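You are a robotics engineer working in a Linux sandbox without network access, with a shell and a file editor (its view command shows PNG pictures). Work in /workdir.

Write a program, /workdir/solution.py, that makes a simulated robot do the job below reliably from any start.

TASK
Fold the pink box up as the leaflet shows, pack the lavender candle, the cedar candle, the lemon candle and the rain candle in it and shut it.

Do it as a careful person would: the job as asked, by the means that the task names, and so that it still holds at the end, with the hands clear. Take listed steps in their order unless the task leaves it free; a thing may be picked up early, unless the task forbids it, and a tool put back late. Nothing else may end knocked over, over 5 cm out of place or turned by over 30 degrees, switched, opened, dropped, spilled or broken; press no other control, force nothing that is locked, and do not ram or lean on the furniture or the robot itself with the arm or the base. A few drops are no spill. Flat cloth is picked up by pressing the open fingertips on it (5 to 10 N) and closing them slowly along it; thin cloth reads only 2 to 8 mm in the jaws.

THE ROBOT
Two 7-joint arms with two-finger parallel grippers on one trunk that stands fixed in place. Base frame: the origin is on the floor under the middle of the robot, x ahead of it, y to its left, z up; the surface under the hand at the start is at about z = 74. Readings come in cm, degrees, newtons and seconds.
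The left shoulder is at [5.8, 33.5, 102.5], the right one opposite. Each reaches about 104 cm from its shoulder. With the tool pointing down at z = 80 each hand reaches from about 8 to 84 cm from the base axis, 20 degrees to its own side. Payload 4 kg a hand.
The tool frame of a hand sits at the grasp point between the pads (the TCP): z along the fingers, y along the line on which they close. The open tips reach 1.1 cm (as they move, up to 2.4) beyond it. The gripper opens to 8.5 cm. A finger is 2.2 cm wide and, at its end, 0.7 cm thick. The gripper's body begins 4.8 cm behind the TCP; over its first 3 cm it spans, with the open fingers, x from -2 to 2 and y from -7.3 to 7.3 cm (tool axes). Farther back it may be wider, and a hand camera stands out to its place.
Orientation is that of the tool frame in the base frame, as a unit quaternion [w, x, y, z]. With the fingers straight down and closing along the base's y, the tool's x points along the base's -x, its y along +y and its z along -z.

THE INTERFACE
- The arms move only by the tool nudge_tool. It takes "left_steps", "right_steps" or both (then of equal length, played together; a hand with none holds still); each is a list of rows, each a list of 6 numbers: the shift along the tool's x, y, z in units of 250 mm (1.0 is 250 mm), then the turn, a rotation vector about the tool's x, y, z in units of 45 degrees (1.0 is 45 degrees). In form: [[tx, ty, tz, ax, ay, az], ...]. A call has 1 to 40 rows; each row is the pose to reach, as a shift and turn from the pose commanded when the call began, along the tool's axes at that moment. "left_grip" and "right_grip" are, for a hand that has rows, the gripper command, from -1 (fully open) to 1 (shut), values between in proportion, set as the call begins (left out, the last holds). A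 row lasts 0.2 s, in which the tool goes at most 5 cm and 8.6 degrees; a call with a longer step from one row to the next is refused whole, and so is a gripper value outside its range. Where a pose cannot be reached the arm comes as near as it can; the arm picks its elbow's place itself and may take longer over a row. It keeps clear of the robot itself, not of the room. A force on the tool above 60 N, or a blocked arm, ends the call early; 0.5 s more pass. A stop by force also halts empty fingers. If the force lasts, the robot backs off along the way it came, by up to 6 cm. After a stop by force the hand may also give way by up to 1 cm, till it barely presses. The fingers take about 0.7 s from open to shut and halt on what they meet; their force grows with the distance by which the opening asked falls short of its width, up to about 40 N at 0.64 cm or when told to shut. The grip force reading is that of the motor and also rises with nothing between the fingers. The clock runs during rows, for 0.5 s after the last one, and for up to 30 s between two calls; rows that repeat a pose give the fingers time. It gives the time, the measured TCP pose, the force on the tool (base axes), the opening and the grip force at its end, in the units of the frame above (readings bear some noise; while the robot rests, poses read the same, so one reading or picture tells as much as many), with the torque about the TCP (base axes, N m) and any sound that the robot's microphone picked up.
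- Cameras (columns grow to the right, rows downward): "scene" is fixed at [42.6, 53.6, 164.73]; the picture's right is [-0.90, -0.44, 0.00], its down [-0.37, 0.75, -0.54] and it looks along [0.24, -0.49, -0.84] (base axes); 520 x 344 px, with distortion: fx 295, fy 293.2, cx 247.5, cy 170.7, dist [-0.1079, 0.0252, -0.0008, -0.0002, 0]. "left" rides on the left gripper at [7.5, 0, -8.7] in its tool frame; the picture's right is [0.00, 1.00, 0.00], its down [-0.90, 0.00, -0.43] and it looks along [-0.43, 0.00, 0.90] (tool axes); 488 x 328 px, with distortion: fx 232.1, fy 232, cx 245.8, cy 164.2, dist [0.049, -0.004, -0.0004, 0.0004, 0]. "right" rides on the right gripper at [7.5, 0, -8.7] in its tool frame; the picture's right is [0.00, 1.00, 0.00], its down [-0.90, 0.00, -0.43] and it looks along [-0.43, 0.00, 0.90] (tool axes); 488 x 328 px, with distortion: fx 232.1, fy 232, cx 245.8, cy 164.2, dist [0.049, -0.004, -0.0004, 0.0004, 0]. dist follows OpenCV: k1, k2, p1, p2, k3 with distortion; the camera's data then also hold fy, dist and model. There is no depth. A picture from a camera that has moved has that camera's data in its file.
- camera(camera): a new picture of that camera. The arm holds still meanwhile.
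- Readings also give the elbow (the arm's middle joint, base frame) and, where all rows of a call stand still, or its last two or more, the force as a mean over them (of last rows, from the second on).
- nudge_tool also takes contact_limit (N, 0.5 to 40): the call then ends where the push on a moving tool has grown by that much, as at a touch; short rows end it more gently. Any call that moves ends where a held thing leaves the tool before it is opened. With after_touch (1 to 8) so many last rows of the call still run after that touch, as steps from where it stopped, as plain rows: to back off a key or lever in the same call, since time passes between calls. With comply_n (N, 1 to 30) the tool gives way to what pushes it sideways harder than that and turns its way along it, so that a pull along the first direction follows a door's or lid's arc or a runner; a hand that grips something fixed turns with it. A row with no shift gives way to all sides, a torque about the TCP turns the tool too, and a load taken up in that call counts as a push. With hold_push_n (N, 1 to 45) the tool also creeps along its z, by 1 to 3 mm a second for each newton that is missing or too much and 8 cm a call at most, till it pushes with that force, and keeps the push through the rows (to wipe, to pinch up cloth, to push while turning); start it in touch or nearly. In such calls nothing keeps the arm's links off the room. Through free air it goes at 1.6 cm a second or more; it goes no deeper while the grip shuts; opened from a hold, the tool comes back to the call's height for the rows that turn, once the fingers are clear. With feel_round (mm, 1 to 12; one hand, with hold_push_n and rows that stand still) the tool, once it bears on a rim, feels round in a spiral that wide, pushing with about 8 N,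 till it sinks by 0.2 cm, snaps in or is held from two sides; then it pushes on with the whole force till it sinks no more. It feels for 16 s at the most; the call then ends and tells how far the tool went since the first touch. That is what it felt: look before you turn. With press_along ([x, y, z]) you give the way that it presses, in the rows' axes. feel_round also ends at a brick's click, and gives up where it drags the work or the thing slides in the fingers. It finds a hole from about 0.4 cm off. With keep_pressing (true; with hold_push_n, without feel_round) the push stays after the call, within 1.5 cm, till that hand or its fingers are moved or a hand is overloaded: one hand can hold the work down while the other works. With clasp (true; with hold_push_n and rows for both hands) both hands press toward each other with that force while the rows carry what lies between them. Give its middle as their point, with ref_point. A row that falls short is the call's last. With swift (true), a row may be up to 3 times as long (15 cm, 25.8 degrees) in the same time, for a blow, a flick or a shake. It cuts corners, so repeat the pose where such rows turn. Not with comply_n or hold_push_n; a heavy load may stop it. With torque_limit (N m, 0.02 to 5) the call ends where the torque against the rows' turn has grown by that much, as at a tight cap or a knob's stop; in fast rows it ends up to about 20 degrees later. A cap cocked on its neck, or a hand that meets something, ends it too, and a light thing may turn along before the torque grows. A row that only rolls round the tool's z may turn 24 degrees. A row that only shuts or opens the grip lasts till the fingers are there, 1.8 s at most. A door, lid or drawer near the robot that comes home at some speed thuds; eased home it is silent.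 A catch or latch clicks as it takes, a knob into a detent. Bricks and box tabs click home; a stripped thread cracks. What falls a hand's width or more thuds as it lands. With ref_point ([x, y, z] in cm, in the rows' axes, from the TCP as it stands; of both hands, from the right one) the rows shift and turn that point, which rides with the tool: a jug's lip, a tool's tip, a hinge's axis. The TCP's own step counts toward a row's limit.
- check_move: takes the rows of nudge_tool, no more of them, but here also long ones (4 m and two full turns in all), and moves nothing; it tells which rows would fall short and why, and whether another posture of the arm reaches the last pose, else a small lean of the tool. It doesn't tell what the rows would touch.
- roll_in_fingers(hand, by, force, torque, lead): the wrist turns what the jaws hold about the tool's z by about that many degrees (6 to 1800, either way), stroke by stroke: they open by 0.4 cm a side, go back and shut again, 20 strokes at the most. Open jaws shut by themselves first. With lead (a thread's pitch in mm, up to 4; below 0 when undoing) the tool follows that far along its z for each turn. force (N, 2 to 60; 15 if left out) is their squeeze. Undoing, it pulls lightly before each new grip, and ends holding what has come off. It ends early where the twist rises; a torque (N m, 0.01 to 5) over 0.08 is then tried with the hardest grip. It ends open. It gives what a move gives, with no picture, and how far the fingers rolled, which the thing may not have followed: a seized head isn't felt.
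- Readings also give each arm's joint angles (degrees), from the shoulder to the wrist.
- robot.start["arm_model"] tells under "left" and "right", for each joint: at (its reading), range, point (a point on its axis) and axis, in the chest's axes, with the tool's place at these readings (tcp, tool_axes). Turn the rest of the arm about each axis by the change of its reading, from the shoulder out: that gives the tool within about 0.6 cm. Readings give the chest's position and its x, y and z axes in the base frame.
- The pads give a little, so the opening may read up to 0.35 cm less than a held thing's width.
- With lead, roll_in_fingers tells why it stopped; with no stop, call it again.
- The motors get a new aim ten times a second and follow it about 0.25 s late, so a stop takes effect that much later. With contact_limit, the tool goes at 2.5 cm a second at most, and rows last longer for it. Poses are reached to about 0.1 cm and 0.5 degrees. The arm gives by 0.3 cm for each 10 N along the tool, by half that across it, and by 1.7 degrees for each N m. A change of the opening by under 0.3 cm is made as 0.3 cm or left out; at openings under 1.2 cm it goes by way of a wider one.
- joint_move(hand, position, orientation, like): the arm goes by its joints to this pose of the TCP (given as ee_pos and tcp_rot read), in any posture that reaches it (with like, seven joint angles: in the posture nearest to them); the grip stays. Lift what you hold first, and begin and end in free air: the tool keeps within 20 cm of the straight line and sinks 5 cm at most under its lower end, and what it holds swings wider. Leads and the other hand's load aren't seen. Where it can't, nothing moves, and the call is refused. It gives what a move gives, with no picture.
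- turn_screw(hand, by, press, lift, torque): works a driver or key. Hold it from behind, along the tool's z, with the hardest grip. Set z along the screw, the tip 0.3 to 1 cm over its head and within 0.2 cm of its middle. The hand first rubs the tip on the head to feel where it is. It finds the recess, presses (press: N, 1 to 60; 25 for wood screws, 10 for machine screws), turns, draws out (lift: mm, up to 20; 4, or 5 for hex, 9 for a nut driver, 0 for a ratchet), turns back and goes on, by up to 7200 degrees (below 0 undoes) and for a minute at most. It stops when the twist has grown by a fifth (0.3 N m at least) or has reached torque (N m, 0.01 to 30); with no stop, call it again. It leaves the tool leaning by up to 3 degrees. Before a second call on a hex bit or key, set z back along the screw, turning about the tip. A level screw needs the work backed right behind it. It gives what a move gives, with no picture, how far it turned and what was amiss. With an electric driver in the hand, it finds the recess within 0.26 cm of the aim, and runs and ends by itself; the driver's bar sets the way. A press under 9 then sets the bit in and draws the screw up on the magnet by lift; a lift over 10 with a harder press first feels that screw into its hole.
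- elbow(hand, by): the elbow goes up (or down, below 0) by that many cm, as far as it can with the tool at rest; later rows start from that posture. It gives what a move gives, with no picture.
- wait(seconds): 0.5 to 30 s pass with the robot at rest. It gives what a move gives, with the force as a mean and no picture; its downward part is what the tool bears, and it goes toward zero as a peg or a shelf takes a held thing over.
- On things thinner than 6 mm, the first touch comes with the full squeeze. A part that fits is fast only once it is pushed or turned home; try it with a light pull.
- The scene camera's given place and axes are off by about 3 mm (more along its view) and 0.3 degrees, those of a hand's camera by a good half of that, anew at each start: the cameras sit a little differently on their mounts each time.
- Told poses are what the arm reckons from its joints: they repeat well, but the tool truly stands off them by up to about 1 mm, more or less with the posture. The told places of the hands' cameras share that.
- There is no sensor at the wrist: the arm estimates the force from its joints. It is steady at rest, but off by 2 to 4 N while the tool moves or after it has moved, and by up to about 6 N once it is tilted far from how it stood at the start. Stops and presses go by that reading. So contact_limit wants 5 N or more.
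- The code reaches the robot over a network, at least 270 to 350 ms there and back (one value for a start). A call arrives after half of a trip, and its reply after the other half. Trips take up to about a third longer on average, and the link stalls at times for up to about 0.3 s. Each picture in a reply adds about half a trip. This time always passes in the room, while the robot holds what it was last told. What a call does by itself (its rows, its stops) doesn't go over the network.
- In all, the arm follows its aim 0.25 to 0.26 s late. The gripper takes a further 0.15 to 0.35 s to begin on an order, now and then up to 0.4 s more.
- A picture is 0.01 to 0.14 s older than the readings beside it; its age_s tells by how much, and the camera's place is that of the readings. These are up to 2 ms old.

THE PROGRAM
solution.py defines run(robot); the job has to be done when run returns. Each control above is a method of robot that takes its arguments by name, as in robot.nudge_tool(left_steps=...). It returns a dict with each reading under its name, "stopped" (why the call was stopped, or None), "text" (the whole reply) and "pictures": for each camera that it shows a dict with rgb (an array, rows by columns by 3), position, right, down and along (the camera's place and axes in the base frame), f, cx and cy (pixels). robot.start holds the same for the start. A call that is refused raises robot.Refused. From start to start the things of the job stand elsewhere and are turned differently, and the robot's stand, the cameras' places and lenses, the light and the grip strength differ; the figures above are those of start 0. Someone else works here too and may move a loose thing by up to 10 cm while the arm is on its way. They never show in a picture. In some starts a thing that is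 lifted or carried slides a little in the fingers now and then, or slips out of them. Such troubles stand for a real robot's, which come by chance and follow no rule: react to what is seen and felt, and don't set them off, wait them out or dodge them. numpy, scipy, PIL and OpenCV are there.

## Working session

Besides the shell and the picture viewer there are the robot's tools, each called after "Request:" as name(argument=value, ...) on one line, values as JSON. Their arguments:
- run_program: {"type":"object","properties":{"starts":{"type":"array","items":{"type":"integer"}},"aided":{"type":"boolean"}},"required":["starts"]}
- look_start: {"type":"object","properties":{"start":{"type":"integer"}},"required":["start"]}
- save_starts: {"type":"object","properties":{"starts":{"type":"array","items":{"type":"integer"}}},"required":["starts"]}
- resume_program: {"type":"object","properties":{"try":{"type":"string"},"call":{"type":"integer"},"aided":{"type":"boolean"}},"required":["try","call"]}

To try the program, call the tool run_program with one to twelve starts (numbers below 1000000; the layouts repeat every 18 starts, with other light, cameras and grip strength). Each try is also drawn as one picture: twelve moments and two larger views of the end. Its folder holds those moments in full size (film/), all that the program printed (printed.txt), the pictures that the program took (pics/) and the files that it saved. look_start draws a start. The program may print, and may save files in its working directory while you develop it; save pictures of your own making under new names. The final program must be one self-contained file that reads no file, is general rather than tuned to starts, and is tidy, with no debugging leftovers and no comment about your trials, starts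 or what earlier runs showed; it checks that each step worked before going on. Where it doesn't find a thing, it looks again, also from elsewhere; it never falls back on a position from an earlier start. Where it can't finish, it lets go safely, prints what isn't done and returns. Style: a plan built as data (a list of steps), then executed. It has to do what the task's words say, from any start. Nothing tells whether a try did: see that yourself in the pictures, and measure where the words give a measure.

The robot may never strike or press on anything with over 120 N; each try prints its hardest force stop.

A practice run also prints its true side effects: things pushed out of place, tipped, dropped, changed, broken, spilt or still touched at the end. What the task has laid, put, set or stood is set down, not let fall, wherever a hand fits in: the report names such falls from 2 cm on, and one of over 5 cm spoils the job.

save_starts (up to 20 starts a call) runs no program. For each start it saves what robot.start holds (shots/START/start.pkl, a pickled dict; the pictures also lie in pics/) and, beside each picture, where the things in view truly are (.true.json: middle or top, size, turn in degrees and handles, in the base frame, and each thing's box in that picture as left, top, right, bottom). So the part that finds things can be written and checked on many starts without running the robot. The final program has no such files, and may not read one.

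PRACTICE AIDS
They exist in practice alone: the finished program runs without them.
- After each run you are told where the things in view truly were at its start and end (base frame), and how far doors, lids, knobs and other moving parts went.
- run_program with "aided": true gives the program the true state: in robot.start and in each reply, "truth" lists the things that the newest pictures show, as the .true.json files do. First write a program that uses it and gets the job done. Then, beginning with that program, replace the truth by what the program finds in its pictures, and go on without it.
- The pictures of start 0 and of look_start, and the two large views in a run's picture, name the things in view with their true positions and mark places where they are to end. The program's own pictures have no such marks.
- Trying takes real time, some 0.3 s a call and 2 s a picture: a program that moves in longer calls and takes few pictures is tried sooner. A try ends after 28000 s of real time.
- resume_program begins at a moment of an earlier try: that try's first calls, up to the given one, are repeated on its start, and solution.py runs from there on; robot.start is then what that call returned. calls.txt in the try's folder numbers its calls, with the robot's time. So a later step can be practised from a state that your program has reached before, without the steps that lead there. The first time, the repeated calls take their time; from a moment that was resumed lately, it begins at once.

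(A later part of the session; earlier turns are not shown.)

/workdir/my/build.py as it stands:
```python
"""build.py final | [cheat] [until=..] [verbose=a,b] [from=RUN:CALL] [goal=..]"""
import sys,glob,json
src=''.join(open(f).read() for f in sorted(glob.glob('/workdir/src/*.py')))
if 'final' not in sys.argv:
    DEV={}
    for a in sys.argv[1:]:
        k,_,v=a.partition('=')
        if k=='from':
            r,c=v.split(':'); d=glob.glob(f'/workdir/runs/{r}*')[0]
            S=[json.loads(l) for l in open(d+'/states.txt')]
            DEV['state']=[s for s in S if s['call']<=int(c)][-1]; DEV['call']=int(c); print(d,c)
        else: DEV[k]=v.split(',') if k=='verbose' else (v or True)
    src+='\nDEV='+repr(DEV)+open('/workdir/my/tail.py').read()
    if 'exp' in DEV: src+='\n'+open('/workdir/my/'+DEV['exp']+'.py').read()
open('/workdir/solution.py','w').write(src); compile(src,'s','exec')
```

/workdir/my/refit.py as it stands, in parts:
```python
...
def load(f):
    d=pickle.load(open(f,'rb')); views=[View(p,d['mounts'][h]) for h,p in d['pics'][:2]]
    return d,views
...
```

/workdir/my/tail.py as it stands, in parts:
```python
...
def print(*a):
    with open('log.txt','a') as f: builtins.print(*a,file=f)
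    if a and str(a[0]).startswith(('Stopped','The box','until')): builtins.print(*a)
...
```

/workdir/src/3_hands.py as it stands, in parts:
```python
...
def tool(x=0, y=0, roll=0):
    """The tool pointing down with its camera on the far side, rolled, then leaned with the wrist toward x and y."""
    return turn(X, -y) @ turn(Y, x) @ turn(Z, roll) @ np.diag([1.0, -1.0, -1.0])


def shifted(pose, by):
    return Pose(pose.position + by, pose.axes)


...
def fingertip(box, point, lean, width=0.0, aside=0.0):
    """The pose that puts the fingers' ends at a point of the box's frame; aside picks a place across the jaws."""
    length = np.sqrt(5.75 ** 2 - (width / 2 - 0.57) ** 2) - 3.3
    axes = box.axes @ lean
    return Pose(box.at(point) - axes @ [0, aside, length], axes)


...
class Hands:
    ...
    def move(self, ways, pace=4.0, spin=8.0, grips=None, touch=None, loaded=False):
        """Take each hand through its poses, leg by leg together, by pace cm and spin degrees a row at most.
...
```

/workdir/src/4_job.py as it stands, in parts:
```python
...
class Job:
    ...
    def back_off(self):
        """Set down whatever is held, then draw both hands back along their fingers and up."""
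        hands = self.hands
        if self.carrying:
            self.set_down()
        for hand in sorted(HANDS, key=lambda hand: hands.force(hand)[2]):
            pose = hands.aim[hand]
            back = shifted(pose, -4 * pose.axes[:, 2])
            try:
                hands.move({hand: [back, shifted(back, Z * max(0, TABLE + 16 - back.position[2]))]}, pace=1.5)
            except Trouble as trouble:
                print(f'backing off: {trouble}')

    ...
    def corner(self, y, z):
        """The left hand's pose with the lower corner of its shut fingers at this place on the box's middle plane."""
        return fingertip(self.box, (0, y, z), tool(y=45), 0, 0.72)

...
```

```bash
cd /workdir && sed 's/[FN][BF]E=[0-9.]* //g; s/ [FN]S=[0-9.]*//g; s/ IW=[0-9.]*//; s/ WT=[0-9.]*$//; s/ FW=[0-9.]*//; s/nudge //' runs/059*/log.txt | cut -c1-200 | tail -n +12
```

```text
    379 L[-0.1 18.2 13.3]F[2.3 -0.3 -1.2]w0.0 R[-0.0 -6.2 7.6]F[0.7 0.2 0.8]w8.5 E42 (63.9 0.6 -0.7) BW=90.5 FG=90.9 LID=57.4 FLAP=53.1 NG=93.4
    380 L[-0.1 18.2 13.2]F[2.3 -0.3 -1.2]w0.0 R[0.0 -5.4 7.0]F[-0.6 -1.3 1.5]w8.5 E42 (63.9 0.6 -0.5) BW=90.5 FG=90.9 LID=71.3 FLAP=53.1 NG=93.4
    381 L[-0.1 18.1 13.2]F[2.2 0.0 -1.1]w0.0 R[-0.0 -5.0 6.5]F[1.5 0.3 2.1]w8.5 E42 (63.9 0.7 -0.5) BW=90.5 FG=90.9 LID=78.8 FLAP=53.1 NG=93.4
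    382 L[-0.1 18.1 13.2]F[2.0 0.1 -2.2]w0.0 R[0.0 -4.7 6.2]F[-1.0 -0.5 4.2]w8.6 E41 (63.9 0.7 -0.7) BW=90.5 FG=90.9 LID=85.9 FLAP=39.5 NG=93.4
    383 L[-0.0 18.1 13.2]F[1.9 0.4 -2.3]w0.0 R[0.0 -6.8 14.5]F[0.3 0.3 -0.7]w8.5 E41 (63.9 0.7 -0.5) BW=75.3 FG=90.9 LID=56.7 FLAP=41.7 NG=93.4
    384 L[0.0 7.8 13.2]F[1.0 -0.2 -1.9]w0.0 R[0.0 -6.8 14.4]F[0.7 0.3 -0.5]w8.5 E36 (63.9 0.7 -0.5) BW=75.5 FG=90.9 LID=56.8 FLAP=41.7 NG=93.3
    385 L[0.1 7.7 6.9]F[2.8 1.1 3.6]w0.0 R[-0.0 -6.8 14.4]F[0.6 0.3 -0.6]w8.5 E36 (63.9 0.7 -0.5) FG=90.9 LID=56.8 FLAP=41.7 NG=93.2
    386 L[-0.0 7.7 13.8]F[4.1 0.6 -1.0]w0.0 R[0.0 -6.8 14.4]F[0.6 0.4 -0.2]w8.5 E36 (63.8 0.7 -0.5) BW=75.5 FG=90.9 LID=56.8 FLAP=41.7 NG=93.2
    387 L[0.1 7.9 24.8]F[1.2 -1.2 -1.3]w0.0 R[-2.8 -20.1 24.8]F[2.1 -0.3 0.4]w8.5 E23 (63.8 0.7 -0.5) FG=90.9 LID=47.7 FLAP=41.7 NG=93.2
    388 L[0.1 8.0 24.7]F[1.5 -0.8 -1.5]w0.0 R[-2.8 -20.1 24.8]F[3.1 0.5 0.1]w0.0 E23 (63.8 0.7 -0.5) BW=50.5 FG=90.9 LID=47.7 FLAP=41.7 NG=93.2
  #390 t930 look x1 r0.85 cpu3.0 E48 F5/4 (63.7 0.4 -0.5) in 10.5/10.1 err(-0.10 -0.30 -0.2)/90 WT=90/83/96 BW=54/50 LID=45/48 FLAP=55/42 NFE=80/90 FFE=75/90  !R6:11
== 390 shut the lid
    391 L[0.0 13.6 15.2]F[2.5 0.4 -1.0]w0.0 R[-0.7 -36.5 24.0]F[0.6 0.3 -0.4]w0.0 E37 (63.8 0.7 -0.3) FG=90.9 LID=47.7 FLAP=41.7 NG=93.2
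    392 L[-0.0 14.9 13.2]F[4.1 0.0 0.2]w0.0 R[-0.2 -39.8 23.8]F[1.9 -0.5 -0.5]w0.0 E40 (63.8 0.7 -0.3) FG=90.9 LID=47.7 FLAP=41.7 NG=93.2
    393 L[0.0 12.8 5.6]F[1.5 -0.3 -0.8]w0.0 R[-0.1 -33.5 7.3]F[0.1 -1.7 -0.7]w0.0 E39 (63.8 0.7 -0.3) BW=50.5 LID=47.7 NG=93.2
    394 L[-0.0 10.9 5.6]F[2.2 1.4 -0.9]w0.0 R[-0.1 -33.1 7.3]F[0.2 -1.6 -0.7]w0.0 E38 (63.9 0.2 -0.5) BW=50.1 FG=90.9 NG=93.2
    395 L[-0.1 10.8 5.6]F[1.0 0.1 -0.2]w0.0 R[-0.1 -33.1 7.3]F[0.2 -1.6 -0.6]w0.0 E38 (63.9 0.2 -0.3) BW=50.0 FG=90.9 NG=93.2
    396 L[-0.1 10.9 5.6]F[1.1 0.1 -0.5]w0.0 R[-0.1 -26.5 7.3]F[-0.5 -1.1 -1.0]w0.0 E38 (63.9 0.2 -0.3) BW=50.0 LID=47.4 NG=93.2
    397 L[-0.1 10.9 5.6]F[1.0 0.2 -0.2]w0.0 R[-0.2 -26.5 7.3]F[0.0 -0.7 0.4]w8.5 E38 (63.9 0.2 -0.3) BW=50.0 LID=47.4 NG=93.2
    398 L[-0.1 10.9 5.6]F[1.1 0.2 -0.3]w0.0 R[-0.1 -11.0 7.4]F[0.9 -1.4 -1.1]w8.5 E38 (63.9 0.2 -0.3) BW=61.0 FG=90.9 LID=51.7 NG=93.2
    399 L[-0.1 10.9 5.6]F[1.2 1.7 -0.7]w0.0 R[-0.1 -6.1 7.7]F[0.9 -0.7 0.8]w8.5 E38 (63.9 0.3 -0.3) BW=88.4 FG=90.9 LID=60.1 FLAP=41.8 NG=93.2
    400 L[-0.0 12.3 14.8]F[2.7 0.2 -1.4]w0.0 R[-0.1 -6.1 7.7]F[1.5 -0.4 1.0]w8.5 E38 (63.9 0.3 -0.3) BW=88.2 FG=90.9 LID=60.3 FLAP=41.8 NG=93.2
    401 L[-0.0 8.2 11.6]F[4.0 3.1 -3.4]w0.0 R[-0.0 -6.4 8.0]F[-1.6 -5.1 4.9]w8.6 E36 (63.9 0.3 -0.3) BW=84.9 FG=90.9 LID=60.9 FLAP=99.7 NG=93.2
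    402 L[-0.1 8.8 8.4]F[2.5 1.7 -3.2]w0.0 R[-0.0 -5.6 7.5]F[0.7 -3.3 8.4]w8.7 E37 (63.9 0.3 -0.5) BW=86.1 FG=90.9 LID=71.1 FLAP=102.4 NG=93.2
    403 L[-0.1 9.8 7.6]F[3.6 1.5 -7.7]w0.0 R[-0.0 -5.1 7.4]F[-2.3 -3.4 11.6]w8.7 E37 (63.9 0.3 -0.3) BW=88.4 FG=90.9 LID=72.6 FLAP=93.8 NG=93.2
   >> 404 nudge_tool ['stopped in row 7 (right hand): the held thing left the tool']
    404 L[-0.1 13.1 9.9]F[3.9 1.0 -0.7]w0.0 R[-0.0 -5.2 7.0]F[-0.4 0.4 -0.4]w8.5 E39 (63.9 0.3 -0.3) BW=89.0 FG=90.9 LID=77.1 FLAP=44.4 NG=93.2
    405 L[-0.2 14.4 13.2]F[2.3 0.0 -2.4]w0.0 R[-0.1 -5.1 6.4]F[1.5 1.5 0.9]w8.5 E39 (64.0 0.4 -0.3) BW=89.1 FG=90.9 LID=81.0 FLAP=44.7 NG=93.2
    406 L[-0.2 14.3 13.2]F[2.4 -0.1 -2.7]w0.0 R[-0.2 -4.7 6.2]F[-0.5 0.0 6.0]w8.6 E39 (64.0 0.4 -0.3) BW=90.5 FG=90.9 LID=85.9 FLAP=38.9 NG=93.2
    407 L[-0.1 14.5 13.2]F[2.5 0.0 -2.8]w0.0 R[-0.3 -6.5 14.3]F[0.7 0.9 1.8]w8.5 E39 (64.0 0.2 0.0) BW=76.4 FG=90.9 LID=57.2 FLAP=44.9 NG=93.1
    408 L[-0.1 8.0 13.1]F[2.9 -0.3 -1.2]w0.0 R[-0.3 -6.5 14.2]F[0.9 1.7 1.2]w8.5 E36 (64.0 0.2 0.0) BW=76.7 FG=90.9 LID=57.2 FLAP=44.9 NG=92.9
    409 L[-0.2 7.9 7.1]F[3.3 -1.1 5.2]w0.0 R[-0.2 -6.5 14.2]F[0.8 1.5 0.3]w8.5 E36 (64.0 0.1 -0.5) BW=76.8 FG=90.9 LID=57.1 FLAP=44.9 NG=92.9
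    410 L[-0.3 8.1 13.7]F[2.8 0.2 -1.3]w0.0 R[-0.2 -6.5 14.2]F[0.7 1.6 0.9]w8.5 E36 (64.0 0.1 -0.5) BW=76.6 FG=90.9 LID=57.1 FLAP=44.9 NG=92.9
    411 L[0.0 8.3 31.2]F[1.0 -1.5 0.7]w0.0 R[-3.1 -19.7 31.3]F[0.2 1.4 0.1]w8.5 E24 (64.0 0.2 -0.3) BW=51.2 FG=90.9 LID=50.2 FLAP=44.9 NG=92.9
    412 L[0.0 8.3 31.2]F[0.8 -1.6 0.9]w0.0 R[-3.0 -19.7 31.3]F[-0.2 0.1 -0.5]w0.0 E24 (64.0 0.2 -0.3) BW=51.2 FG=90.9 LID=50.2 FLAP=44.9 NG=92.9
  #414 t996 look x1 r0.93 cpu2.5 E40 F9/12 (63.9 0.2 -0.6) in 10.6/10.2 err(-0.06 0.03 -0.3)/90 WT=90/83/96 BW=50/51 LID=51/50 FLAP=45/45 NFE=85/90 FFE=78/90 ced~0.5
== 414 shut the lid
    415 L[-0.1 14.1 16.2]F[2.5 0.0 -2.6]w0.0 R[-0.7 -36.2 25.1]F[1.9 -0.9 -0.1]w0.0 E36 (64.0 0.2 -0.3) FG=90.9 LID=50.2 FLAP=44.9 NG=92.9
    416 L[-0.0 15.3 13.2]F[3.7 1.8 -0.4]w0.0 R[-0.2 -39.4 23.9]F[-0.5 1.2 -1.0]w0.0 E39 (64.0 0.2 -0.3) FG=90.9 LID=50.2 FLAP=44.9 NG=92.9
    417 L[-0.0 13.3 5.6]F[3.0 -0.6 -1.7]w0.0 R[-0.2 -33.1 7.2]F[-0.2 -1.0 -0.8]w0.0 E39 (64.0 0.2 -0.3) BW=51.2 LID=50.2 NG=92.9
    418 L[-0.1 10.9 5.5]F[1.1 0.0 -0.9]w0.0 R[-0.2 -33.0 7.2]F[-0.1 -1.0 -0.8]w0.0 E38 (64.0 0.2 -0.3) BW=51.2 FG=90.9 NG=92.9
    419 L[-0.1 11.0 5.5]F[1.0 0.0 -1.1]w0.0 R[-0.2 -33.0 7.2]F[-0.1 -0.9 -0.8]w0.0 E38 (64.0 0.2 -0.3) BW=51.2 FG=90.9 NG=92.9
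    420 L[-0.1 11.0 5.5]F[1.1 0.1 -1.1]w0.0 R[-0.1 -26.6 7.2]F[-1.7 1.7 -0.6]w0.0 E38 (64.0 0.2 -0.3) BW=51.2 LID=50.2 NG=92.9
    421 L[-0.1 11.0 5.5]F[1.2 0.1 -1.1]w0.0 R[-0.1 -26.6 7.2]F[-1.7 1.6 -0.7]w8.5 E38 (64.0 0.2 -0.3) BW=51.2 LID=50.2 NG=92.9
    422 L[-0.1 11.0 5.5]F[1.3 0.2 -1.0]w0.0 R[-0.0 -11.0 7.2]F[0.0 -0.3 0.8]w8.5 E38 (64.0 0.2 -0.3) BW=60.7 FG=90.9 LID=52.7 NG=92.9
    423 L[-0.1 10.9 5.5]F[2.1 1.4 -1.3]w0.0 R[0.0 -6.2 7.5]F[0.7 -0.2 1.5]w8.5 E38 (64.0 0.3 -0.3) BW=86.3 FG=90.9 LID=63.3 FLAP=45.0 NG=92.9
    424 L[-0.0 12.2 14.8]F[1.1 0.8 -2.6]w0.0 R[-0.0 -6.2 7.5]F[0.8 0.0 0.6]w8.5 E38 (64.0 0.3 -0.3) BW=86.3 FG=90.9 LID=63.4 FLAP=45.0 NG=92.9
    425 L[-0.1 7.9 11.7]F[1.9 1.6 0.3]w0.0 R[-0.0 -6.4 7.5]F[1.9 -2.6 1.4]w8.5 E36 (64.0 0.4 -0.5) BW=84.0 FG=90.9 LID=66.8 FLAP=102.9 NG=92.9
    426 L[-0.1 8.8 8.5]F[2.8 3.4 -0.3]w0.0 R[-0.0 -5.6 6.9]F[0.4 -2.3 1.3]w8.6 E36 (64.0 0.4 -0.5) BW=85.9 FG=90.6 LID=76.6 FLAP=105.0 NG=92.7
    427 L[-0.1 9.6 7.9]F[2.4 -1.9 -0.9]w0.0 R[-0.0 -5.2 6.5]F[0.9 -2.2 4.0]w8.6 E37 (64.0 0.4 -0.5) BW=87.1 FG=90.6 LID=82.3 FLAP=92.5 NG=92.7
    428 L[-0.1 14.2 13.2]F[2.0 -0.7 -2.0]w0.0 R[-0.1 -5.2 6.4]F[0.9 -1.6 2.8]w8.6 E39 (64.0 0.4 -0.7) BW=87.2 FG=90.6 LID=82.9 FLAP=92.5 NG=92.7
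    429 L[-0.1 14.1 13.1]F[1.7 -0.8 -2.1]w0.0 R[-0.1 -5.0 5.8]F[-0.3 1.4 3.2]w8.5 E39 (64.0 0.5 -0.7) BW=87.5 FG=90.6 LID=91.9 NG=92.7
    430 L[-0.1 14.1 13.1]F[1.7 -0.7 -2.3]w0.0 R[-0.0 -7.0 14.2]F[1.7 0.6 0.2]w8.5 E39 (64.0 0.5 -0.7) BW=87.5 FG=90.5 LID=92.2 FLAP=87.5 NG=92.7
    431 L[-0.1 7.5 13.1]F[3.7 -0.7 -1.2]w0.0 R[-0.0 -7.0 14.2]F[1.6 0.8 0.5]w8.5 E35 (64.0 0.5 -0.7) BW=87.5 FG=90.5 LID=92.2 FLAP=87.5 NG=92.7
    432 L[-0.1 7.5 6.8]F[2.7 -2.1 2.3]w0.0 R[-0.0 -7.0 14.2]F[1.6 0.8 0.4]w8.5 E36 (64.0 0.5 -0.7) BW=87.7 FG=90.5 LID=94.5 FLAP=85.3 NG=92.7
    433 L[-0.0 7.5 13.7]F[3.3 -1.8 -1.5]w0.0 R[-0.0 -7.0 14.2]F[0.8 1.2 0.5]w8.5 E35 (64.0 0.5 -0.7) BW=87.7 FG=90.5 LID=94.5 FLAP=85.2 NG=92.7
    434 L[-0.1 7.8 31.4]F[0.9 -0.9 0.4]w0.0 R[-2.8 -20.2 31.3]F[1.2 1.0 0.5]w8.5 E23 (64.0 0.5 -0.7) BW=87.7 FG=90.5 LID=94.5 FLAP=85.2 NG=92.7
    435 L[-0.1 7.8 31.4]F[0.7 -0.4 0.1]w0.0 R[-2.8 -20.3 31.4]F[1.1 0.7 0.9]w0.0 E23 (64.0 0.5 -0.7) BW=87.7 FG=90.5 LID=94.5 FLAP=85.2 NG=92.7
  #437 t1062 look x1 r0.99 cpu2.4 E39 F4/5 (64.0 0.5 -0.9) in 10.8/10.1 err(-0.01 -0.03 -0.2) WT=90/83/96 BW=87/88 LID=94/94 FLAP=120/85/90 NFE=85/90 FFE=77/90 lav~0.4 lem~0.4 rai~0.4
The box is folded, packed and shut. 437 1062.5
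```

```bash
cd /workdir && python3 - <<'E'
def sub(f,a,b):
    s=open(f).read(); assert s.count(a)==1,(f,a,s.count(a)); open(f,'w').write(s.replace(a,b))
J='src/4_job.py'
sub(J,'''        hands = self.hands
        hands.move({'left': [self.corner(5.5, 12)]})
        caught = hands.move({'left': [self.corner(5.5, 5.6)]}, pace=0.25, touch=15)
''','''        hands, flush = self.hands, fingertip(self.box, (0, 5.5, 5.3), tool(y=45), 0, -0.72)
        hands.move({'left': [shifted(flush, 6 * Z)]})
        caught = hands.move({'left': [flush]}, pace=0.25, touch=15)
''')
sub(J,"with the lower corner of its shut fingers","with the leading corner of its shut fingers")
E
for d in runs/047_* runs/051_* runs/056_*; do python3 - $d <<'E'
import pickle,glob,sys
L=[pickle.load(open(f,'rb')) for f in sorted(glob.glob(sys.argv[1]+'/look_*.pkl'))[-3:]]
d=[d for d in L if 'shut' not in d['goal']]
if d:
    d=d[-1]; t=d['true'][3]; print(sys.argv[1][5:],' '.join(f"{k[:6]}={t[k]:.0f}" for k in ('back wall','lid','flap','near wing','far wing','near side','far side','near back ear','far back ear')),'err',[round(a-b,2) for a,b in zip(d['fit'][:3],d['true'][:3])])
E
done
```

```text
047_start18 back w=28 lid=-2 flap=52 near w=88 far wi=90 near s=89 far si=90 near b=89 far ba=89 err [0.05, 0.01, -0.29]
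047_start20 back w=28 lid=-2 flap=53 near w=93 far wi=91 near s=89 far si=89 near b=91 far ba=89 err [-0.01, -0.15, -0.06]
047_start24 back w=28 lid=-2 flap=53 near w=88 far wi=90 near s=89 far si=89 near b=87 far ba=88 err [0.1, 0.06, -0.11]
047_start27 back w=28 lid=-2 flap=57 near w=89 far wi=90 near s=89 far si=89 near b=88 far ba=88 err [0.05, 0.12, -0.09]
047_start29 back w=28 lid=-2 flap=54 near w=94 far wi=89 near s=89 far si=90 near b=88 far ba=89 err [0.01, 0.17, -0.04]
047_start33 back w=28 lid=-2 flap=56 near w=88 far wi=90 near s=90 far si=89 near b=88 far ba=90 err [-0.08, 0.07, -0.12]
047_start34 back w=28 lid=-2 flap=56 near w=90 far wi=91 near s=89 far si=89 near b=89 far ba=88 err [-0.07, 0.08, 0.04]
047_start35 back w=28 lid=-2 flap=54 near w=87 far wi=91 near s=89 far si=89 near b=89 far ba=88 err [0.06, -0.11, 0.06]
051_start21 back w=25 lid=5 flap=53 near w=88 far wi=91 near s=89 far si=89 near b=86 far ba=90 err [-0.01, -0.18, -0.16]
051_start22 back w=26 lid=3 flap=56 near w=90 far wi=90 near s=89 far si=90 near b=88 far ba=88 err [-0.1, 0.06, -0.08]
051_start23 back w=25 lid=0 flap=55 near w=88 far wi=90 near s=89 far si=89 near b=89 far ba=87 err [-0.06, 0.02, -0.24]
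051_start25 back w=26 lid=3 flap=55 near w=90 far wi=90 near s=89 far si=89 near b=88 far ba=88 err [0.06, 0.03, 0.07]
051_start26 back w=25 lid=-0 flap=55 near w=89 far wi=90 near s=89 far si=90 near b=90 far ba=93 err [-0.08, 0.02, -0.03]
051_start28 back w=25 lid=2 flap=55 near w=89 far wi=91 near s=89 far si=90 near b=88 far ba=88 err [0.03, 0.03, 0.17]
051_start30 back w=-0 lid=-0 flap=0 near w=0 far wi=1 near s=88 far si=88 near b=90 far ba=90 err [-0.08, 0.0, 0.05]
056_start36 back w=25 lid=1 flap=55 near w=94 far wi=90 near s=89 far si=90 near b=90 far ba=88 err [-0.04, 0.13, -0.19]
056_start38 back w=25 lid=4 flap=55 near w=91 far wi=90 near s=89 far si=90 near b=90 far ba=87 err [-0.04, 0.1, -0.02]
056_start42 back w=25 lid=-2 flap=55 near w=88 far wi=90 near s=89 far si=89 near b=88 far ba=87 err [0.07, 0.08, 0.05]
056_start45 back w=25 lid=2 flap=56 near w=89 far wi=91 near s=89 far si=89 near b=88 far ba=90 err [0.11, 0.09, -0.0]
056_start47 back w=25 lid=-2 flap=54 near w=88 far wi=89 near s=89 far si=89 near b=88 far ba=87 err [0.09, 0.01, -0.18]
056_start49 back w=25 lid=9 flap=54 near w=94 far wi=90 near s=89 far si=89 near b=88 far ba=90 err [0.08, -0.09, -0.07]
056_start50 back w=25 lid=-1 flap=54 near w=90 far wi=91 near s=89 far si=89 near b=87 far ba=89 err [-0.04, -0.06, -0.07]
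056_start51 back w=25 lid=-1 flap=54 near w=89 far wi=91 near s=89 far si=89 near b=88 far ba=87 err [-0.01, 0.01, 0.02]
056_start52 back w=25 lid=-1 flap=55 near w=90 far wi=90 near s=89 far si=89 near b=88 far ba=88 err [0.13, 0.05, -0.09]
056_start53 back w=25 lid=10 flap=53 near w=93 far wi=91 near s=89 far si=89 near b=89 far ba=87 err [-0.09, -0.02, -0.04]
```

```bash
cd /workdir && for d in runs/0[345]*; do [ -f $d/log.txt ] || continue; awk -v d=$d '/^== /{g=$0} (g~/candle/) && (/held thing/ && />>/ || /slipped|not in the jaws|not where|met something/){print d, "|", g, "|", substr($0,1,110)}' $d/log.txt; done; echo; for d in runs/0[345]*; do [ -f $d/log.txt ] && echo -n "$(basename $d):$(grep -c '^== .*candle[s]* *\(out\|$\)' $d/log.txt) "; done | tr ' ' '\n' | grep -v ':0' | tr '\n' ' '
```

```text
runs/040_start8 | == 26 move the candles out of the way | move the candles out of the way: the lemon candle is not in the jaws
runs/044_start12 | == 285 pack the cedar candle | pack the cedar candle: the cedar candle is not in the jaws
runs/044_start13 | == 276 pack the lavender candle | pack the lavender candle: the lavender candle was not where it had been
runs/044_start7 | == 25 move the candles out of the way | move the candles out of the way: the lemon candle is not in the jaws
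runs/047_start29 | == 334 pack the lemon candle | pack the lemon candle: the lemon candle is not in the jaws
runs/047_start34 | == 315 pack the lavender candle |    >> 323 nudge_tool ['stopped in row 6 (left hand): the held thing left the tool']
runs/047_start34 | == 330 pack the lavender candle | pack the lavender candle: the lavender candle is not in the jaws
runs/047_start34 | == 346 pack the lavender candle | pack the lavender candle: the lavender candle was not where it had been
runs/049_start34 | == 313 pack the cedar candle | pack the cedar candle: the cedar candle is not in the jaws
runs/049_start34 | == 327 pack the cedar candle | pack the cedar candle: the cedar candle was not where it had been
runs/051_start22 | == 330 pack the rain candle | pack the rain candle: the fingers met something beside the rain candle
runs/051_start23 | == 28 move the candles out of the way | move the candles out of the way: the lemon candle is not in the jaws
runs/051_start26 | == 290 pack the lavender candle | pack the lavender candle: the lavender candle is not in the jaws
runs/051_start26 | == 304 pack the lavender candle |    >> 315 nudge_tool ['stopped in row 10 (left hand): the held thing left the tool']
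runs/051_start26 | == 367 pack the lemon candle |    >> 373 nudge_tool ['stopped in row 5 (right hand): the held thing left the tool']
runs/056_start51 | == 29 move the candles out of the way | move the candles out of the way: the fingers met something beside the rain candle
runs/056_start52 | == 281 pack the lavender candle |    >> 289 nudge_tool ['stopped in row 6 (left hand): the held thing left the tool']

039_start14:4 040_start0:2 040_start10:2 040_start12:1 040_start2:2 040_start4:3 040_start5:2 040_start7:3 040_start8:4 044_start0:6 044_start10:8 044_start12:7 044_start13:9 044_start4:7 044_start5:6 044_start7:8 044_start8:7 047_start18:6 047_start20:7 047_start24:6 047_start27:7 047_start29:8 047_start33:7 047_start34:10 047_start35:7 049_start34:7 051_start19:6 051_start21:7 051_start22:8 051_start23:7 051_start25:9 051_start26:11 051_start28:8 051_start30:1 055_start19:1 056_start36:6 056_start38:6 056_start42:6 056_start45:7 056_start47:7 056_start49:7 056_start50:6 056_start51:8 056_start52:8 056_start53:8 
```

```bash
cd /workdir && python3 my/build.py final && python3 -m pyflakes solution.py; wc -l solution.py; awk 'length>132' solution.py | wc -l; cp solution.py my/final_v3.py
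```

```text
1335 solution.py
2
python3.13: No module named pyflakes
```

Request:
run_program(starts=[109,111,112,113,115,116,118,120,122,124,125,108])

```text
start 109: the program ran to its end; ended at 850 s after 361 calls; force stops 0; side effects: none; picture: runs/060_start109/film.png
truly, at the start (base frame, cm): pink box middle [64.4, -0.4, 74.1], turned 170.0 degrees; lavender candle middle [66.2, 28.5, 75.7], turned 82.0 degrees; pink box inside top [64.3, -0.5, 74.3], turned 170.0 degrees; cedar candle middle [63.3, 38.9, 75.7], turned 65.0 degrees; lemon candle middle [83.5, -35.9, 75.7], turned 74.0 degrees; rain candle middle [67.9, -40.1, 75.7], turned 178.0 degrees; pink box right front ear middle [55.8, 12.6, 74.1], turned to -0.0 degrees (shut 90.0, open 0.0); pink box right side middle [53.8, 1.5, 74.1], turned to -0.0 degrees (shut 90.0, open 0.0); pink box wall top middle [66.8, 13.5, 74.1], turned to -0.0 degrees (shut 90.0, open 0.0); pink box front wall middle [66.3, 10.7, 74.1], turned to -0.0 degrees (shut 90.0, open 0.0); pink box inner wall middle [67.3, 16.3, 74.1], turned to -0.0 degrees (shut 90.0, open 0.0); pink box right lid wing middle [50.9, -20.6, 74.1], turned to 0.0 degrees (shut 90.0, open 0.0); pink box lid flap middle [58.7, -32.0, 74.1], turned to 0.0 degrees (shut 90.0, open 0.0); pink box lid middle [60.5, -21.9, 74.1], turned to 0.0 degrees (shut 90.0, open 0.0); pink box right back ear middle [51.9, -9.5, 74.1], turned to 0.0 degrees (shut 90.0, open 0.0); pink box left front ear middle [76.9, 8.8, 74.1], turned to -0.0 degrees (shut 90.0, open 0.0)
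truly, at the end (base frame, cm): pink box middle [58.9, -0.7, 74.1], turned 180.0 degrees; pink box wall top middle [58.9, 7.7, 79.3], turned to 86.8 degrees (shut 90.0, open 0.0); pink box lid middle [58.9, -1.3, 79.3], turned to 91.4 degrees (shut 90.0, open 0.0); pink box lid flap middle [58.9, 6.9, 77.3], turned to 88.3 degrees (shut 90.0, open 0.0); pink box inner wall middle [58.9, 7.3, 76.8], turned to 92.3 degrees (shut 90.0, open 0.0); pink box front wall middle [58.9, 8.0, 76.7], turned to 89.4 degrees (shut 90.0, open 0.0); pink box left lid wing middle [66.7, -1.0, 77.3], turned to 89.1 degrees (shut 90.0, open 0.0); pink box left side middle [67.1, -0.7, 76.7], turned to 89.2 degrees (shut 90.0, open 0.0); pink box back wall middle [58.9, -9.4, 76.7], turned to 88.2 degrees (shut 90.0, open 0.0); pink box right lid wing middle [51.3, -1.0, 77.3], turned to 92.4 degrees (shut 90.0, open 0.0); pink box left back ear middle [64.3, -9.0, 76.7], turned to 89.5 degrees (shut 90.0, open 0.0); pink box right side middle [50.7, -0.7, 76.7], turned to 89.2 degrees (shut 90.0, open 0.0); leaflet middle [95.9, -3.1, 87.3], turned -80.0 degrees
truly, parts that move: pink box right front ear turns from 90 (shut) to 0 (open) degrees: -0 at the start, -70.6 to 167 on the way, 89.6 at the end; pink box right side turns from 90 (shut) to 0 (open) degrees: -0 at the start, -0 to 159 on the way, 89.2 at the end; pink box wall top turns from 90 (shut) to 0 (open) degrees: -0 at the start, -0 to 111.3 on the way, 86.8 at the end; pink box front wall turns from 90 (shut) to 0 (open) degrees: -0 at the start, -0 to 90.5 on the way, 89.4 at the end; pink box inner wall turns from 90 (shut) to 0 (open) degrees: -0 at the start, -0 to 107.7 on the way, 92.3 at the end; pink box right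 lid wing turns from 90 (shut) to 0 (open) degrees: 0 at the start, 0 to 168 on the way, 92.4 at the end; pink box lid flap turns from 90 (shut) to 0 (open) degrees: 0 at the start, 0 to 106.8 on the way, 88.3 at the end; pink box lid turns from 90 (shut) to 0 (open) degrees: 0 at the start, -0.1 to 91.4 on the way, 91.4 at the end
pack the lavender candle: the lavender candle is not in the jaws
The box is folded, packed and shut.

start 111: the program ran to its end; ended at 810 s after 347 calls; force stops 0; side effects: none; picture: runs/060_start111/film.png
truly, at the start (base frame, cm): pink box middle [66.5, 3.5, 74.1], turned 168.0 degrees; lavender candle middle [69.1, 36.0, 75.7], turned 100.0 degrees; pink box inside top [66.5, 3.3, 74.3], turned 168.0 degrees; cedar candle middle [85.8, 29.5, 75.7], turned -109.0 degrees; lemon candle middle [74.7, -33.9, 75.7], turned -125.0 degrees; rain candle middle [82.9, -31.3, 75.7], turned -11.0 degrees; pink box right front ear middle [58.4, 16.7, 74.1], turned to -0.0 degrees (shut 90.0, open 0.0); pink box right lid wing middle [52.3, -16.2, 74.1], turned to 0.0 degrees (shut 90.0, open 0.0); pink box lid flap middle [59.7, -28.0, 74.1], turned to 0.0 degrees (shut 90.0, open 0.0); pink box right side middle [56.0, 5.7, 74.1], turned to -0.0 degrees (shut 90.0, open 0.0); pink box lid middle [61.8, -18.0, 74.1], turned to 0.0 degrees (shut 90.0, open 0.0); pink box inner wall middle [70.1, 20.0, 74.1], turned to -0.0 degrees (shut 90.0, open 0.0); pink box wall top middle [69.5, 17.3, 74.1], turned to -0.0 degrees (shut 90.0, open 0.0); pink box front wall middle [68.9, 14.4, 74.1], turned to -0.0 degrees (shut 90.0, open 0.0); pink box right back ear middle [53.7, -5.2, 74.1], turned to 0.0 degrees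 (shut 90.0, open 0.0); pink box back wall middle [64.1, -7.5, 74.1], turned to -0.0 degrees (shut 90.0, open 0.0)
truly, at the end (base frame, cm): pink box middle [63.8, 0.8, 74.1], turned 179.0 degrees; pink box wall top middle [63.9, 9.1, 79.3], turned to 85.9 degrees (shut 90.0, open 0.0); pink box lid middle [63.8, 0.2, 79.3], turned to 90.2 degrees (shut 90.0, open 0.0); pink box lid flap middle [63.9, 8.4, 77.3], turned to 89.7 degrees (shut 90.0, open 0.0); pink box inner wall middle [63.9, 8.7, 76.8], turned to 93.3 degrees (shut 90.0, open 0.0); pink box front wall middle [63.9, 9.4, 76.7], turned to 89.4 degrees (shut 90.0, open 0.0); pink box left lid wing middle [71.5, 0.5, 77.4], turned to 89.8 degrees (shut 90.0, open 0.0); pink box right lid wing middle [56.1, 0.6, 77.4], turned to 89.6 degrees (shut 90.0, open 0.0); pink box left side middle [72.0, 0.7, 76.7], turned to 89.1 degrees (shut 90.0, open 0.0); pink box right side middle [55.6, 0.8, 76.7], turned to 89.2 degrees (shut 90.0, open 0.0); pink box back wall middle [63.7, -7.9, 76.7], turned to 89.1 degrees (shut 90.0, open 0.0); pink box left back ear middle [69.1, -7.6, 76.7], turned to 89.5 degrees (shut 90.0, open 0.0); leaflet middle [105.8, 7.7, 87.3], turned -75.0 degrees
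truly, parts that move: pink box right front ear turns from 90 (shut) to 0 (open) degrees: -0 at the start, -68.2 to 166.9 on the way, 89.6 at the end; pink box right lid wing turns from 90 (shut) to 0 (open) degrees: 0 at the start, 0 to 170.8 on the way, 89.6 at the end; pink box lid flap turns from 90 (shut) to 0 (open) degrees: 0 at the start, 0 to 108.1 on the way, 89.7 at the end; pink box right side turns from 90 (shut) to 0 (open) degrees: -0 at the start, -0 to 158.5 on the way, 89.2 at the end; pink box lid turns from 90 (shut) to 0 (open) degrees: 0 at the start, -0.1 to 90.2 on the way, 90.2 at the end; pink box inner wall turns from 90 (shut) to 0 (open) degrees: -0 at the start, -0 to 109.3 on the way, 93.3 at the end; pink box wall top turns from 90 (shut) to 0 (open) degrees: -0 at the start, -0 to 108.4 on the way, 85.9 at the end; pink box front wall turns from 90 (shut) to 0 (open) degrees: -0 at the start, -0 to 90.5 on the way, 89.4 at the end
The box is folded, packed and shut.

start 112: the program ran to its end; ended at 877 s after 362 calls; force stops 0; side effects: none; picture: runs/060_start112/film.png
truly, at the start (base frame, cm): pink box middle [66.2, 3.5, 74.2], turned -172.0 degrees; lavender candle middle [53.6, 21.9, 75.7], turned 134.0 degrees; pink box inside top [66.2, 3.4, 74.3], turned -172.0 degrees; cedar candle middle [54.4, 31.2, 75.7], turned 59.0 degrees; lemon candle middle [51.6, -37.6, 75.7], turned 8.0 degrees; rain candle middle [72.6, -42.1, 75.7], turned 3.0 degrees; pink box right front ear middle [54.1, 13.2, 74.2], turned to 0.0 degrees (shut 90.0, open 0.0); pink box wall top middle [64.3, 17.5, 74.1], turned to 0.0 degrees (shut 90.0, open 0.0); pink box front wall middle [64.7, 14.7, 74.1], turned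 to -0.0 degrees (shut 90.0, open 0.0); pink box inner wall middle [63.9, 20.3, 74.1], turned to 0.0 degrees (shut 90.0, open 0.0); pink box right side middle [55.6, 2.1, 74.2], turned to 0.0 degrees (shut 90.0, open 0.0); pink box left front ear middle [75.3, 16.1, 74.2], turned to 0.0 degrees (shut 90.0, open 0.0); pink box right back ear middle [57.1, -9.0, 74.2], turned to 0.0 degrees (shut 90.0, open 0.0); pink box right lid wing middle [59.6, -19.8, 74.1], turned to 0.0 degrees (shut 90.0, open 0.0); pink box left side middle [76.8, 5.0, 74.2], turned to -0.0 degrees (shut 90.0, open 0.0); pink box back wall middle [67.7, -7.6, 74.2], turned to -0.0 degrees (shut 90.0, open 0.0)
truly, at the end (base frame, cm): pink box middle [58.9, 0.4, 74.1], turned 180.0 degrees; pink box wall top middle [58.9, 8.8, 79.3], turned to 85.8 degrees (shut 90.0, open 0.0); pink box lid middle [58.9, -0.1, 79.3], turned to 89.5 degrees (shut 90.0, open 0.0); pink box lid flap middle [58.9, 8.1, 77.3], turned to 90.5 degrees (shut 90.0, open 0.0); pink box inner wall middle [58.9, 8.4, 76.8], turned to 93.4 degrees (shut 90.0, open 0.0); pink box front wall middle [58.9, 9.1, 76.7], turned to 89.4 degrees (shut 90.0, open 0.0); pink box left lid wing middle [66.5, 0.3, 77.4], turned to 90.4 degrees (shut 90.0, open 0.0); pink box left side middle [67.0, 0.4, 76.7], turned to 89.1 degrees (shut 90.0, open 0.0); pink box back wall middle [58.9, -8.2, 76.7], turned to 89.8 degrees (shut 90.0, open 0.0); pink box right lid wing middle [51.1, 0.3, 77.4], turned to 88.0 degrees (shut 90.0, open 0.0); pink box left back ear middle [64.2, -7.9, 76.7], turned to 89.6 degrees (shut 90.0, open 0.0); pink box right side middle [50.7, 0.4, 76.7], turned to 89.1 degrees (shut 90.0, open 0.0); leaflet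 middle [99.7, 5.0, 87.3], turned -80.0 degrees
truly, parts that move: pink box right front ear turns from 90 (shut) to 0 (open) degrees: 0 at the start, -66.4 to 167.1 on the way, 89.6 at the end; pink box wall top turns from 90 (shut) to 0 (open) degrees: 0 at the start, 0 to 109.6 on the way, 85.8 at the end; pink box front wall turns from 90 (shut) to 0 (open) degrees: -0 at the start, -0 to 90.5 on the way, 89.4 at the end; pink box inner wall turns from 90 (shut) to 0 (open) degrees: 0 at the start, 0 to 109 on the way, 93.4 at the end; pink box right side turns from 90 (shut) to 0 (open) degrees: 0 at the start, 0 to 157.9 on the way, 89.1 at the end; pink box left front ear turns from 90 (shut) to 0 (open) degrees: 0 at the start, -37.6 to 166.2 on the way, 89.6 at the end; pink box right back ear turns from 90 (shut) to 0 (open) degrees: 0 at the start, -66.4 to 166.9 on the way, 89.6 at the end; pink box right lid wing turns from 90 (shut) to 0 (open) degrees: 0 at the start, 0 to 167.6 on the way, 88 at the end
The box is folded, packed and shut.

start 113: the program ran to its end; ended at 865 s after 357 calls; force stops 0; side effects: none; picture: runs/060_start113/film.png
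truly, at the start (base frame, cm): pink box middle [67.7, 6.4, 74.1], turned 170.0 degrees; lavender candle middle [59.4, 33.2, 75.7], turned -179.0 degrees; pink box inside top [67.7, 6.2, 74.3], turned 170.0 degrees; cedar candle middle [72.8, 36.8, 75.7], turned 10.0 degrees; lemon candle middle [60.3, -31.0, 75.7], turned 118.0 degrees; rain candle middle [66.3, -42.3, 75.7], turned 75.0 degrees; pink box right lid wing middle [54.2, -13.8, 74.1], turned to 0.0 degrees (shut 90.0, open 0.0); pink box lid middle [63.8, -15.2, 74.1], turned to 0.0 degrees (shut 90.0, open 0.0); pink box right back ear middle [55.2, -2.7, 74.1], turned to 0.0 degrees (shut 90.0, open 0.0); pink box lid flap middle [62.0, -25.2, 74.1], turned to 0.0 degrees (shut 90.0, open 0.0); pink box back wall middle [65.7, -4.6, 74.1], turned to -0.0 degrees (shut 90.0, open 0.0); pink box left lid wing middle [73.3, -17.2, 74.1], turned to 0.0 degrees (shut 90.0, open 0.0); pink box right side middle [57.2, 8.3, 74.1], turned to -0.0 degrees (shut 90.0, open 0.0); pink box left back ear middle [76.3, -6.5, 74.1], turned to 0.0 degrees (shut 90.0, open 0.0); pink box right front ear middle [59.2, 19.4, 74.1], turned to -0.0 degrees (shut 90.0, open 0.0); pink box left side middle [78.3, 4.5, 74.1], turned to -0.0 degrees (shut 90.0, open 0.0)
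truly, at the end (base frame, cm): pink box middle [63.8, 1.0, 74.1], turned 179.0 degrees; pink box wall top middle [64.0, 9.3, 79.3], turned to 85.5 degrees (shut 90.0, open 0.0); pink box lid middle [63.8, 0.3, 79.3], turned to 91.7 degrees (shut 90.0, open 0.0); pink box lid flap middle [64.0, 8.5, 77.3], turned to 88.0 degrees (shut 90.0, open 0.0); pink box inner wall middle [64.0, 9.0, 76.8], turned to 93.7 degrees (shut 90.0, open 0.0); pink box front wall middle [64.0, 9.7, 76.7], turned to 89.4 degrees (shut 90.0, open 0.0); pink box left lid wing middle [71.5, 0.5, 77.3], turned to 90.6 degrees (shut 90.0, open 0.0); pink box right lid wing middle [56.1, 0.8, 77.3], turned to 90.1 degrees (shut 90.0, open 0.0); pink box left side middle [72.0, 0.8, 76.7], turned to 89.2 degrees (shut 90.0, open 0.0); pink box right side middle [55.6, 1.2, 76.7], turned to 89.2 degrees (shut 90.0, open 0.0); pink box back wall middle [63.6, -7.8, 76.7], turned to 87.7 degrees (shut 90.0, open 0.0); pink box left back ear middle [68.9, -7.4, 76.7], turned to 90.3 degrees (shut 90.0, open 0.0); leaflet middle [102.6, 7.6, 87.3], turned -88.0 degrees
truly, parts that move: pink box right lid wing turns from 90 (shut) to 0 (open) degrees: 0 at the start, 0 to 171.4 on the way, 90.1 at the end; pink box lid turns from 90 (shut) to 0 (open) degrees: 0 at the start, -2.2 to 91.7 on the way, 91.7 at the end; pink box right back ear turns from 90 (shut) to 0 (open) degrees: 0 at the start, -67.9 to 167.6 on the way, 89.4 at the end; pink box lid flap turns from 90 (shut) to 0 (open) degrees: 0 at the start, 0 to 109 on the way, 88 at the end; pink box back wall turns from 90 (shut) to 0 (open) degrees: -0 at the start, -0 to 90.5 on the way, 87.7 at the end; pink box left lid wing turns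 from 90 (shut) to 0 (open) degrees: 0 at the start, 0 to 171.9 on the way, 90.6 at the end; pink box right side turns from 90 (shut) to 0 (open) degrees: -0 at the start, -0 to 158.3 on the way, 89.2 at the end; pink box left back ear turns from 90 (shut) to 0 (open) degrees: 0 at the start, -37.1 to 165.9 on the way, 90.3 at the end
pack the rain candle: the rain candle is not in the jaws
The box is folded, packed and shut.

start 115: the program ran to its end; ended at 862 s after 359 calls; force stops 0; side effects: none; picture: runs/060_start115/film.png
truly, at the start (base frame, cm): pink box middle [65.5, 11.1, 74.1], turned 177.0 degrees; lavender candle middle [55.8, 34.4, 75.7], turned 112.0 degrees; pink box inside top [65.5, 10.9, 74.3], turned 177.0 degrees; cedar candle middle [61.7, 48.0, 75.7], turned -95.0 degrees; lemon candle middle [77.0, -25.0, 75.7], turned -106.0 degrees; rain candle middle [70.8, -37.6, 75.7], turned 93.0 degrees; pink box right front ear middle [55.4, 22.9, 74.1], turned to -0.0 degrees (shut 90.0, open 0.0); pink box inner wall middle [66.4, 28.0, 74.1], turned to -0.0 degrees (shut 90.0, open 0.0); pink box wall top middle [66.3, 25.2, 74.1], turned to -0.0 degrees (shut 90.0, open 0.0); pink box front wall middle [66.1, 22.3, 74.1], turned to -0.0 degrees (shut 90.0, open 0.0); pink box right side middle [54.8, 11.7, 74.1], turned to -0.0 degrees (shut 90.0, open 0.0); pink box left front ear middle [76.8, 21.7, 74.1], turned to -0.0 degrees (shut 90.0, open 0.0); pink box left side middle [76.2, 10.5, 74.1], turned to -0.0 degrees (shut 90.0, open 0.0); pink box right back ear middle [54.2, 0.5, 74.1], turned to 0.0 degrees (shut 90.0, open 0.0); pink box back wall middle [64.9, -0.1, 74.1], turned to -0.0 degrees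 (shut 90.0, open 0.0)
truly, at the end (base frame, cm): pink box middle [58.9, 0.5, 74.1], turned -180.0 degrees; pink box wall top middle [58.9, 8.9, 79.3], turned to 85.4 degrees (shut 90.0, open 0.0); pink box lid middle [58.9, 0.0, 79.3], turned to 89.8 degrees (shut 90.0, open 0.0); pink box lid flap middle [58.9, 8.2, 77.3], turned to 90.2 degrees (shut 90.0, open 0.0); pink box inner wall middle [58.9, 8.5, 76.8], turned to 93.8 degrees (shut 90.0, open 0.0); pink box front wall middle [58.9, 9.2, 76.7], turned to 89.4 degrees (shut 90.0, open 0.0); pink box left lid wing middle [66.6, 0.4, 77.3], turned to 90.3 degrees (shut 90.0, open 0.0); pink box left side middle [67.1, 0.6, 76.7], turned to 89.2 degrees (shut 90.0, open 0.0); pink box back wall middle [59.0, -8.1, 76.7], turned to 89.8 degrees (shut 90.0, open 0.0); pink box right lid wing middle [51.2, 0.3, 77.3], turned to 89.8 degrees (shut 90.0, open 0.0); pink box left back ear middle [64.3, -7.8, 76.7], turned to 89.6 degrees (shut 90.0, open 0.0); pink box right side middle [50.7, 0.5, 76.7], turned to 89.2 degrees (shut 90.0, open 0.0); leaflet middle [92.3, 4.7, 87.3], turned -89.0 degrees
truly, parts that move: pink box right front ear turns from 90 (shut) to 0 (open) degrees: -0 at the start, -71 to 166 on the way, 89.6 at the end; pink box inner wall turns from 90 (shut) to 0 (open) degrees: -0 at the start, -0 to 109.1 on the way, 93.8 at the end; pink box wall top turns from 90 (shut) to 0 (open) degrees: -0 at the start, -0 to 106.7 on the way, 85.4 at the end; pink box front wall turns from 90 (shut) to 0 (open) degrees: -0 at the start, -0.1 to 90.5 on the way, 89.4 at the end; pink box right side turns from 90 (shut) to 0 (open) degrees: -0 at the start, -0 to 159.1 on the way, 89.2 at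 the end; pink box left front ear turns from 90 (shut) to 0 (open) degrees: -0 at the start, -40.1 to 166.1 on the way, 89.6 at the end; pink box left side turns from 90 (shut) to 0 (open) degrees: -0 at the start, -0 to 151 on the way, 89.2 at the end; pink box right back ear turns from 90 (shut) to 0 (open) degrees: 0 at the start, -70.9 to 167.4 on the way, 90.1 at the end
move the candles out of the way: the lavender candle is not in the jaws
The box is folded, packed and shut.

start 116: the program ran to its end; ended at 983 s after 417 calls; force stops 0; side effects: none; picture: runs/060_start116/film.png
truly, at the start (base frame, cm): pink box middle [65.4, 14.7, 74.1], turned 168.0 degrees; lavender candle middle [70.8, 36.5, 75.7], turned 96.0 degrees; pink box inside top [65.3, 14.5, 74.3], turned 168.0 degrees; cedar candle middle [77.9, 44.9, 75.7], turned -177.0 degrees; lemon candle middle [71.7, -29.3, 75.7], turned -24.0 degrees; rain candle middle [60.4, -41.9, 75.7], turned -88.0 degrees; pink box right front ear middle [57.2, 27.9, 74.1], turned to -0.0 degrees (shut 90.0, open 0.0); pink box right side middle [54.9, 16.9, 74.1], turned to -0.0 degrees (shut 90.0, open 0.0); pink box right lid wing middle [51.3, -5.1, 74.1], turned to 0.0 degrees (shut 90.0, open 0.0); pink box front wall middle [67.7, 25.7, 74.1], turned to -0.0 degrees (shut 90.0, open 0.0); pink box right back ear middle [52.6, 6.0, 74.1], turned to 0.0 degrees (shut 90.0, open 0.0); pink box wall top middle [68.3, 28.5, 74.1], turned to -0.0 degrees (shut 90.0, open 0.0); pink box lid flap middle [58.7, -16.8, 74.1], turned to 0.0 degrees (shut 90.0, open 0.0); pink box inner wall middle [68.9, 31.3, 74.1], turned to -0.0 degrees (shut 90.0, open 0.0); pink box lid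 middle [60.8, -6.8, 74.1], turned to 0.0 degrees (shut 90.0, open 0.0); pink box back wall middle [63.0, 3.7, 74.1], turned to -0.0 degrees (shut 90.0, open 0.0)
truly, at the end (base frame, cm): pink box middle [64.1, 1.2, 74.1], turned 179.0 degrees; pink box wall top middle [64.2, 9.5, 79.3], turned to 85.3 degrees (shut 90.0, open 0.0); pink box lid flap middle [64.2, 8.7, 77.3], turned to 87.7 degrees (shut 90.0, open 0.0); pink box lid middle [64.1, 0.5, 79.3], turned to 91.9 degrees (shut 90.0, open 0.0); pink box inner wall middle [64.2, 9.2, 76.8], turned to 93.9 degrees (shut 90.0, open 0.0); pink box front wall middle [64.2, 9.9, 76.7], turned to 89.4 degrees (shut 90.0, open 0.0); pink box right lid wing middle [56.4, 0.9, 77.3], turned to 89.7 degrees (shut 90.0, open 0.0); pink box left lid wing middle [71.8, 0.7, 77.3], turned to 89.9 degrees (shut 90.0, open 0.0); pink box right side middle [55.9, 1.3, 76.7], turned to 89.2 degrees (shut 90.0, open 0.0); pink box left side middle [72.3, 1.1, 76.7], turned to 89.2 degrees (shut 90.0, open 0.0); pink box back wall middle [64.0, -7.6, 76.7], turned to 87.5 degrees (shut 90.0, open 0.0); leaflet middle [99.1, 16.0, 87.3], turned -85.0 degrees
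truly, parts that move: pink box right front ear turns from 90 (shut) to 0 (open) degrees: -0 at the start, -68.5 to 167.3 on the way, 89.6 at the end; pink box right side turns from 90 (shut) to 0 (open) degrees: -0 at the start, -0 to 158.5 on the way, 89.2 at the end; pink box right lid wing turns from 90 (shut) to 0 (open) degrees: 0 at the start, 0 to 170.9 on the way, 89.7 at the end; pink box front wall turns from 90 (shut) to 0 (open) degrees: -0 at the start, -0 to 90.4 on the way, 89.4 at the end; pink box right back ear turns from 90 (shut) to 0 (open) degrees: 0 at the start, -68.4 to 167.1 on the way, 89.5 at the end; pink box wall top turns from 90 (shut) to 0 (open) degrees: -0 at the start, -0 to 107.9 on the way, 85.3 at the end; pink box lid flap turns from 90 (shut) to 0 (open) degrees: 0 at the start, 0 to 107.1 on the way, 87.7 at the end; pink box inner wall turns from 90 (shut) to 0 (open) degrees: -0 at the start, -0 to 108 on the way, 93.9 at the end
pack the cedar candle: stopped in row 6 (left hand): the held thing left the tool; the commanded pose is now the measured one
pack the cedar candle: stopped in row 6 (left hand): the held thing left the tool; the commanded pose is now the measured one
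The box is folded, packed and shut.

start 118: the program ran to its end; ended at 893 s after 375 calls; force stops 0; side effects: none; picture: runs/060_start118/film.png
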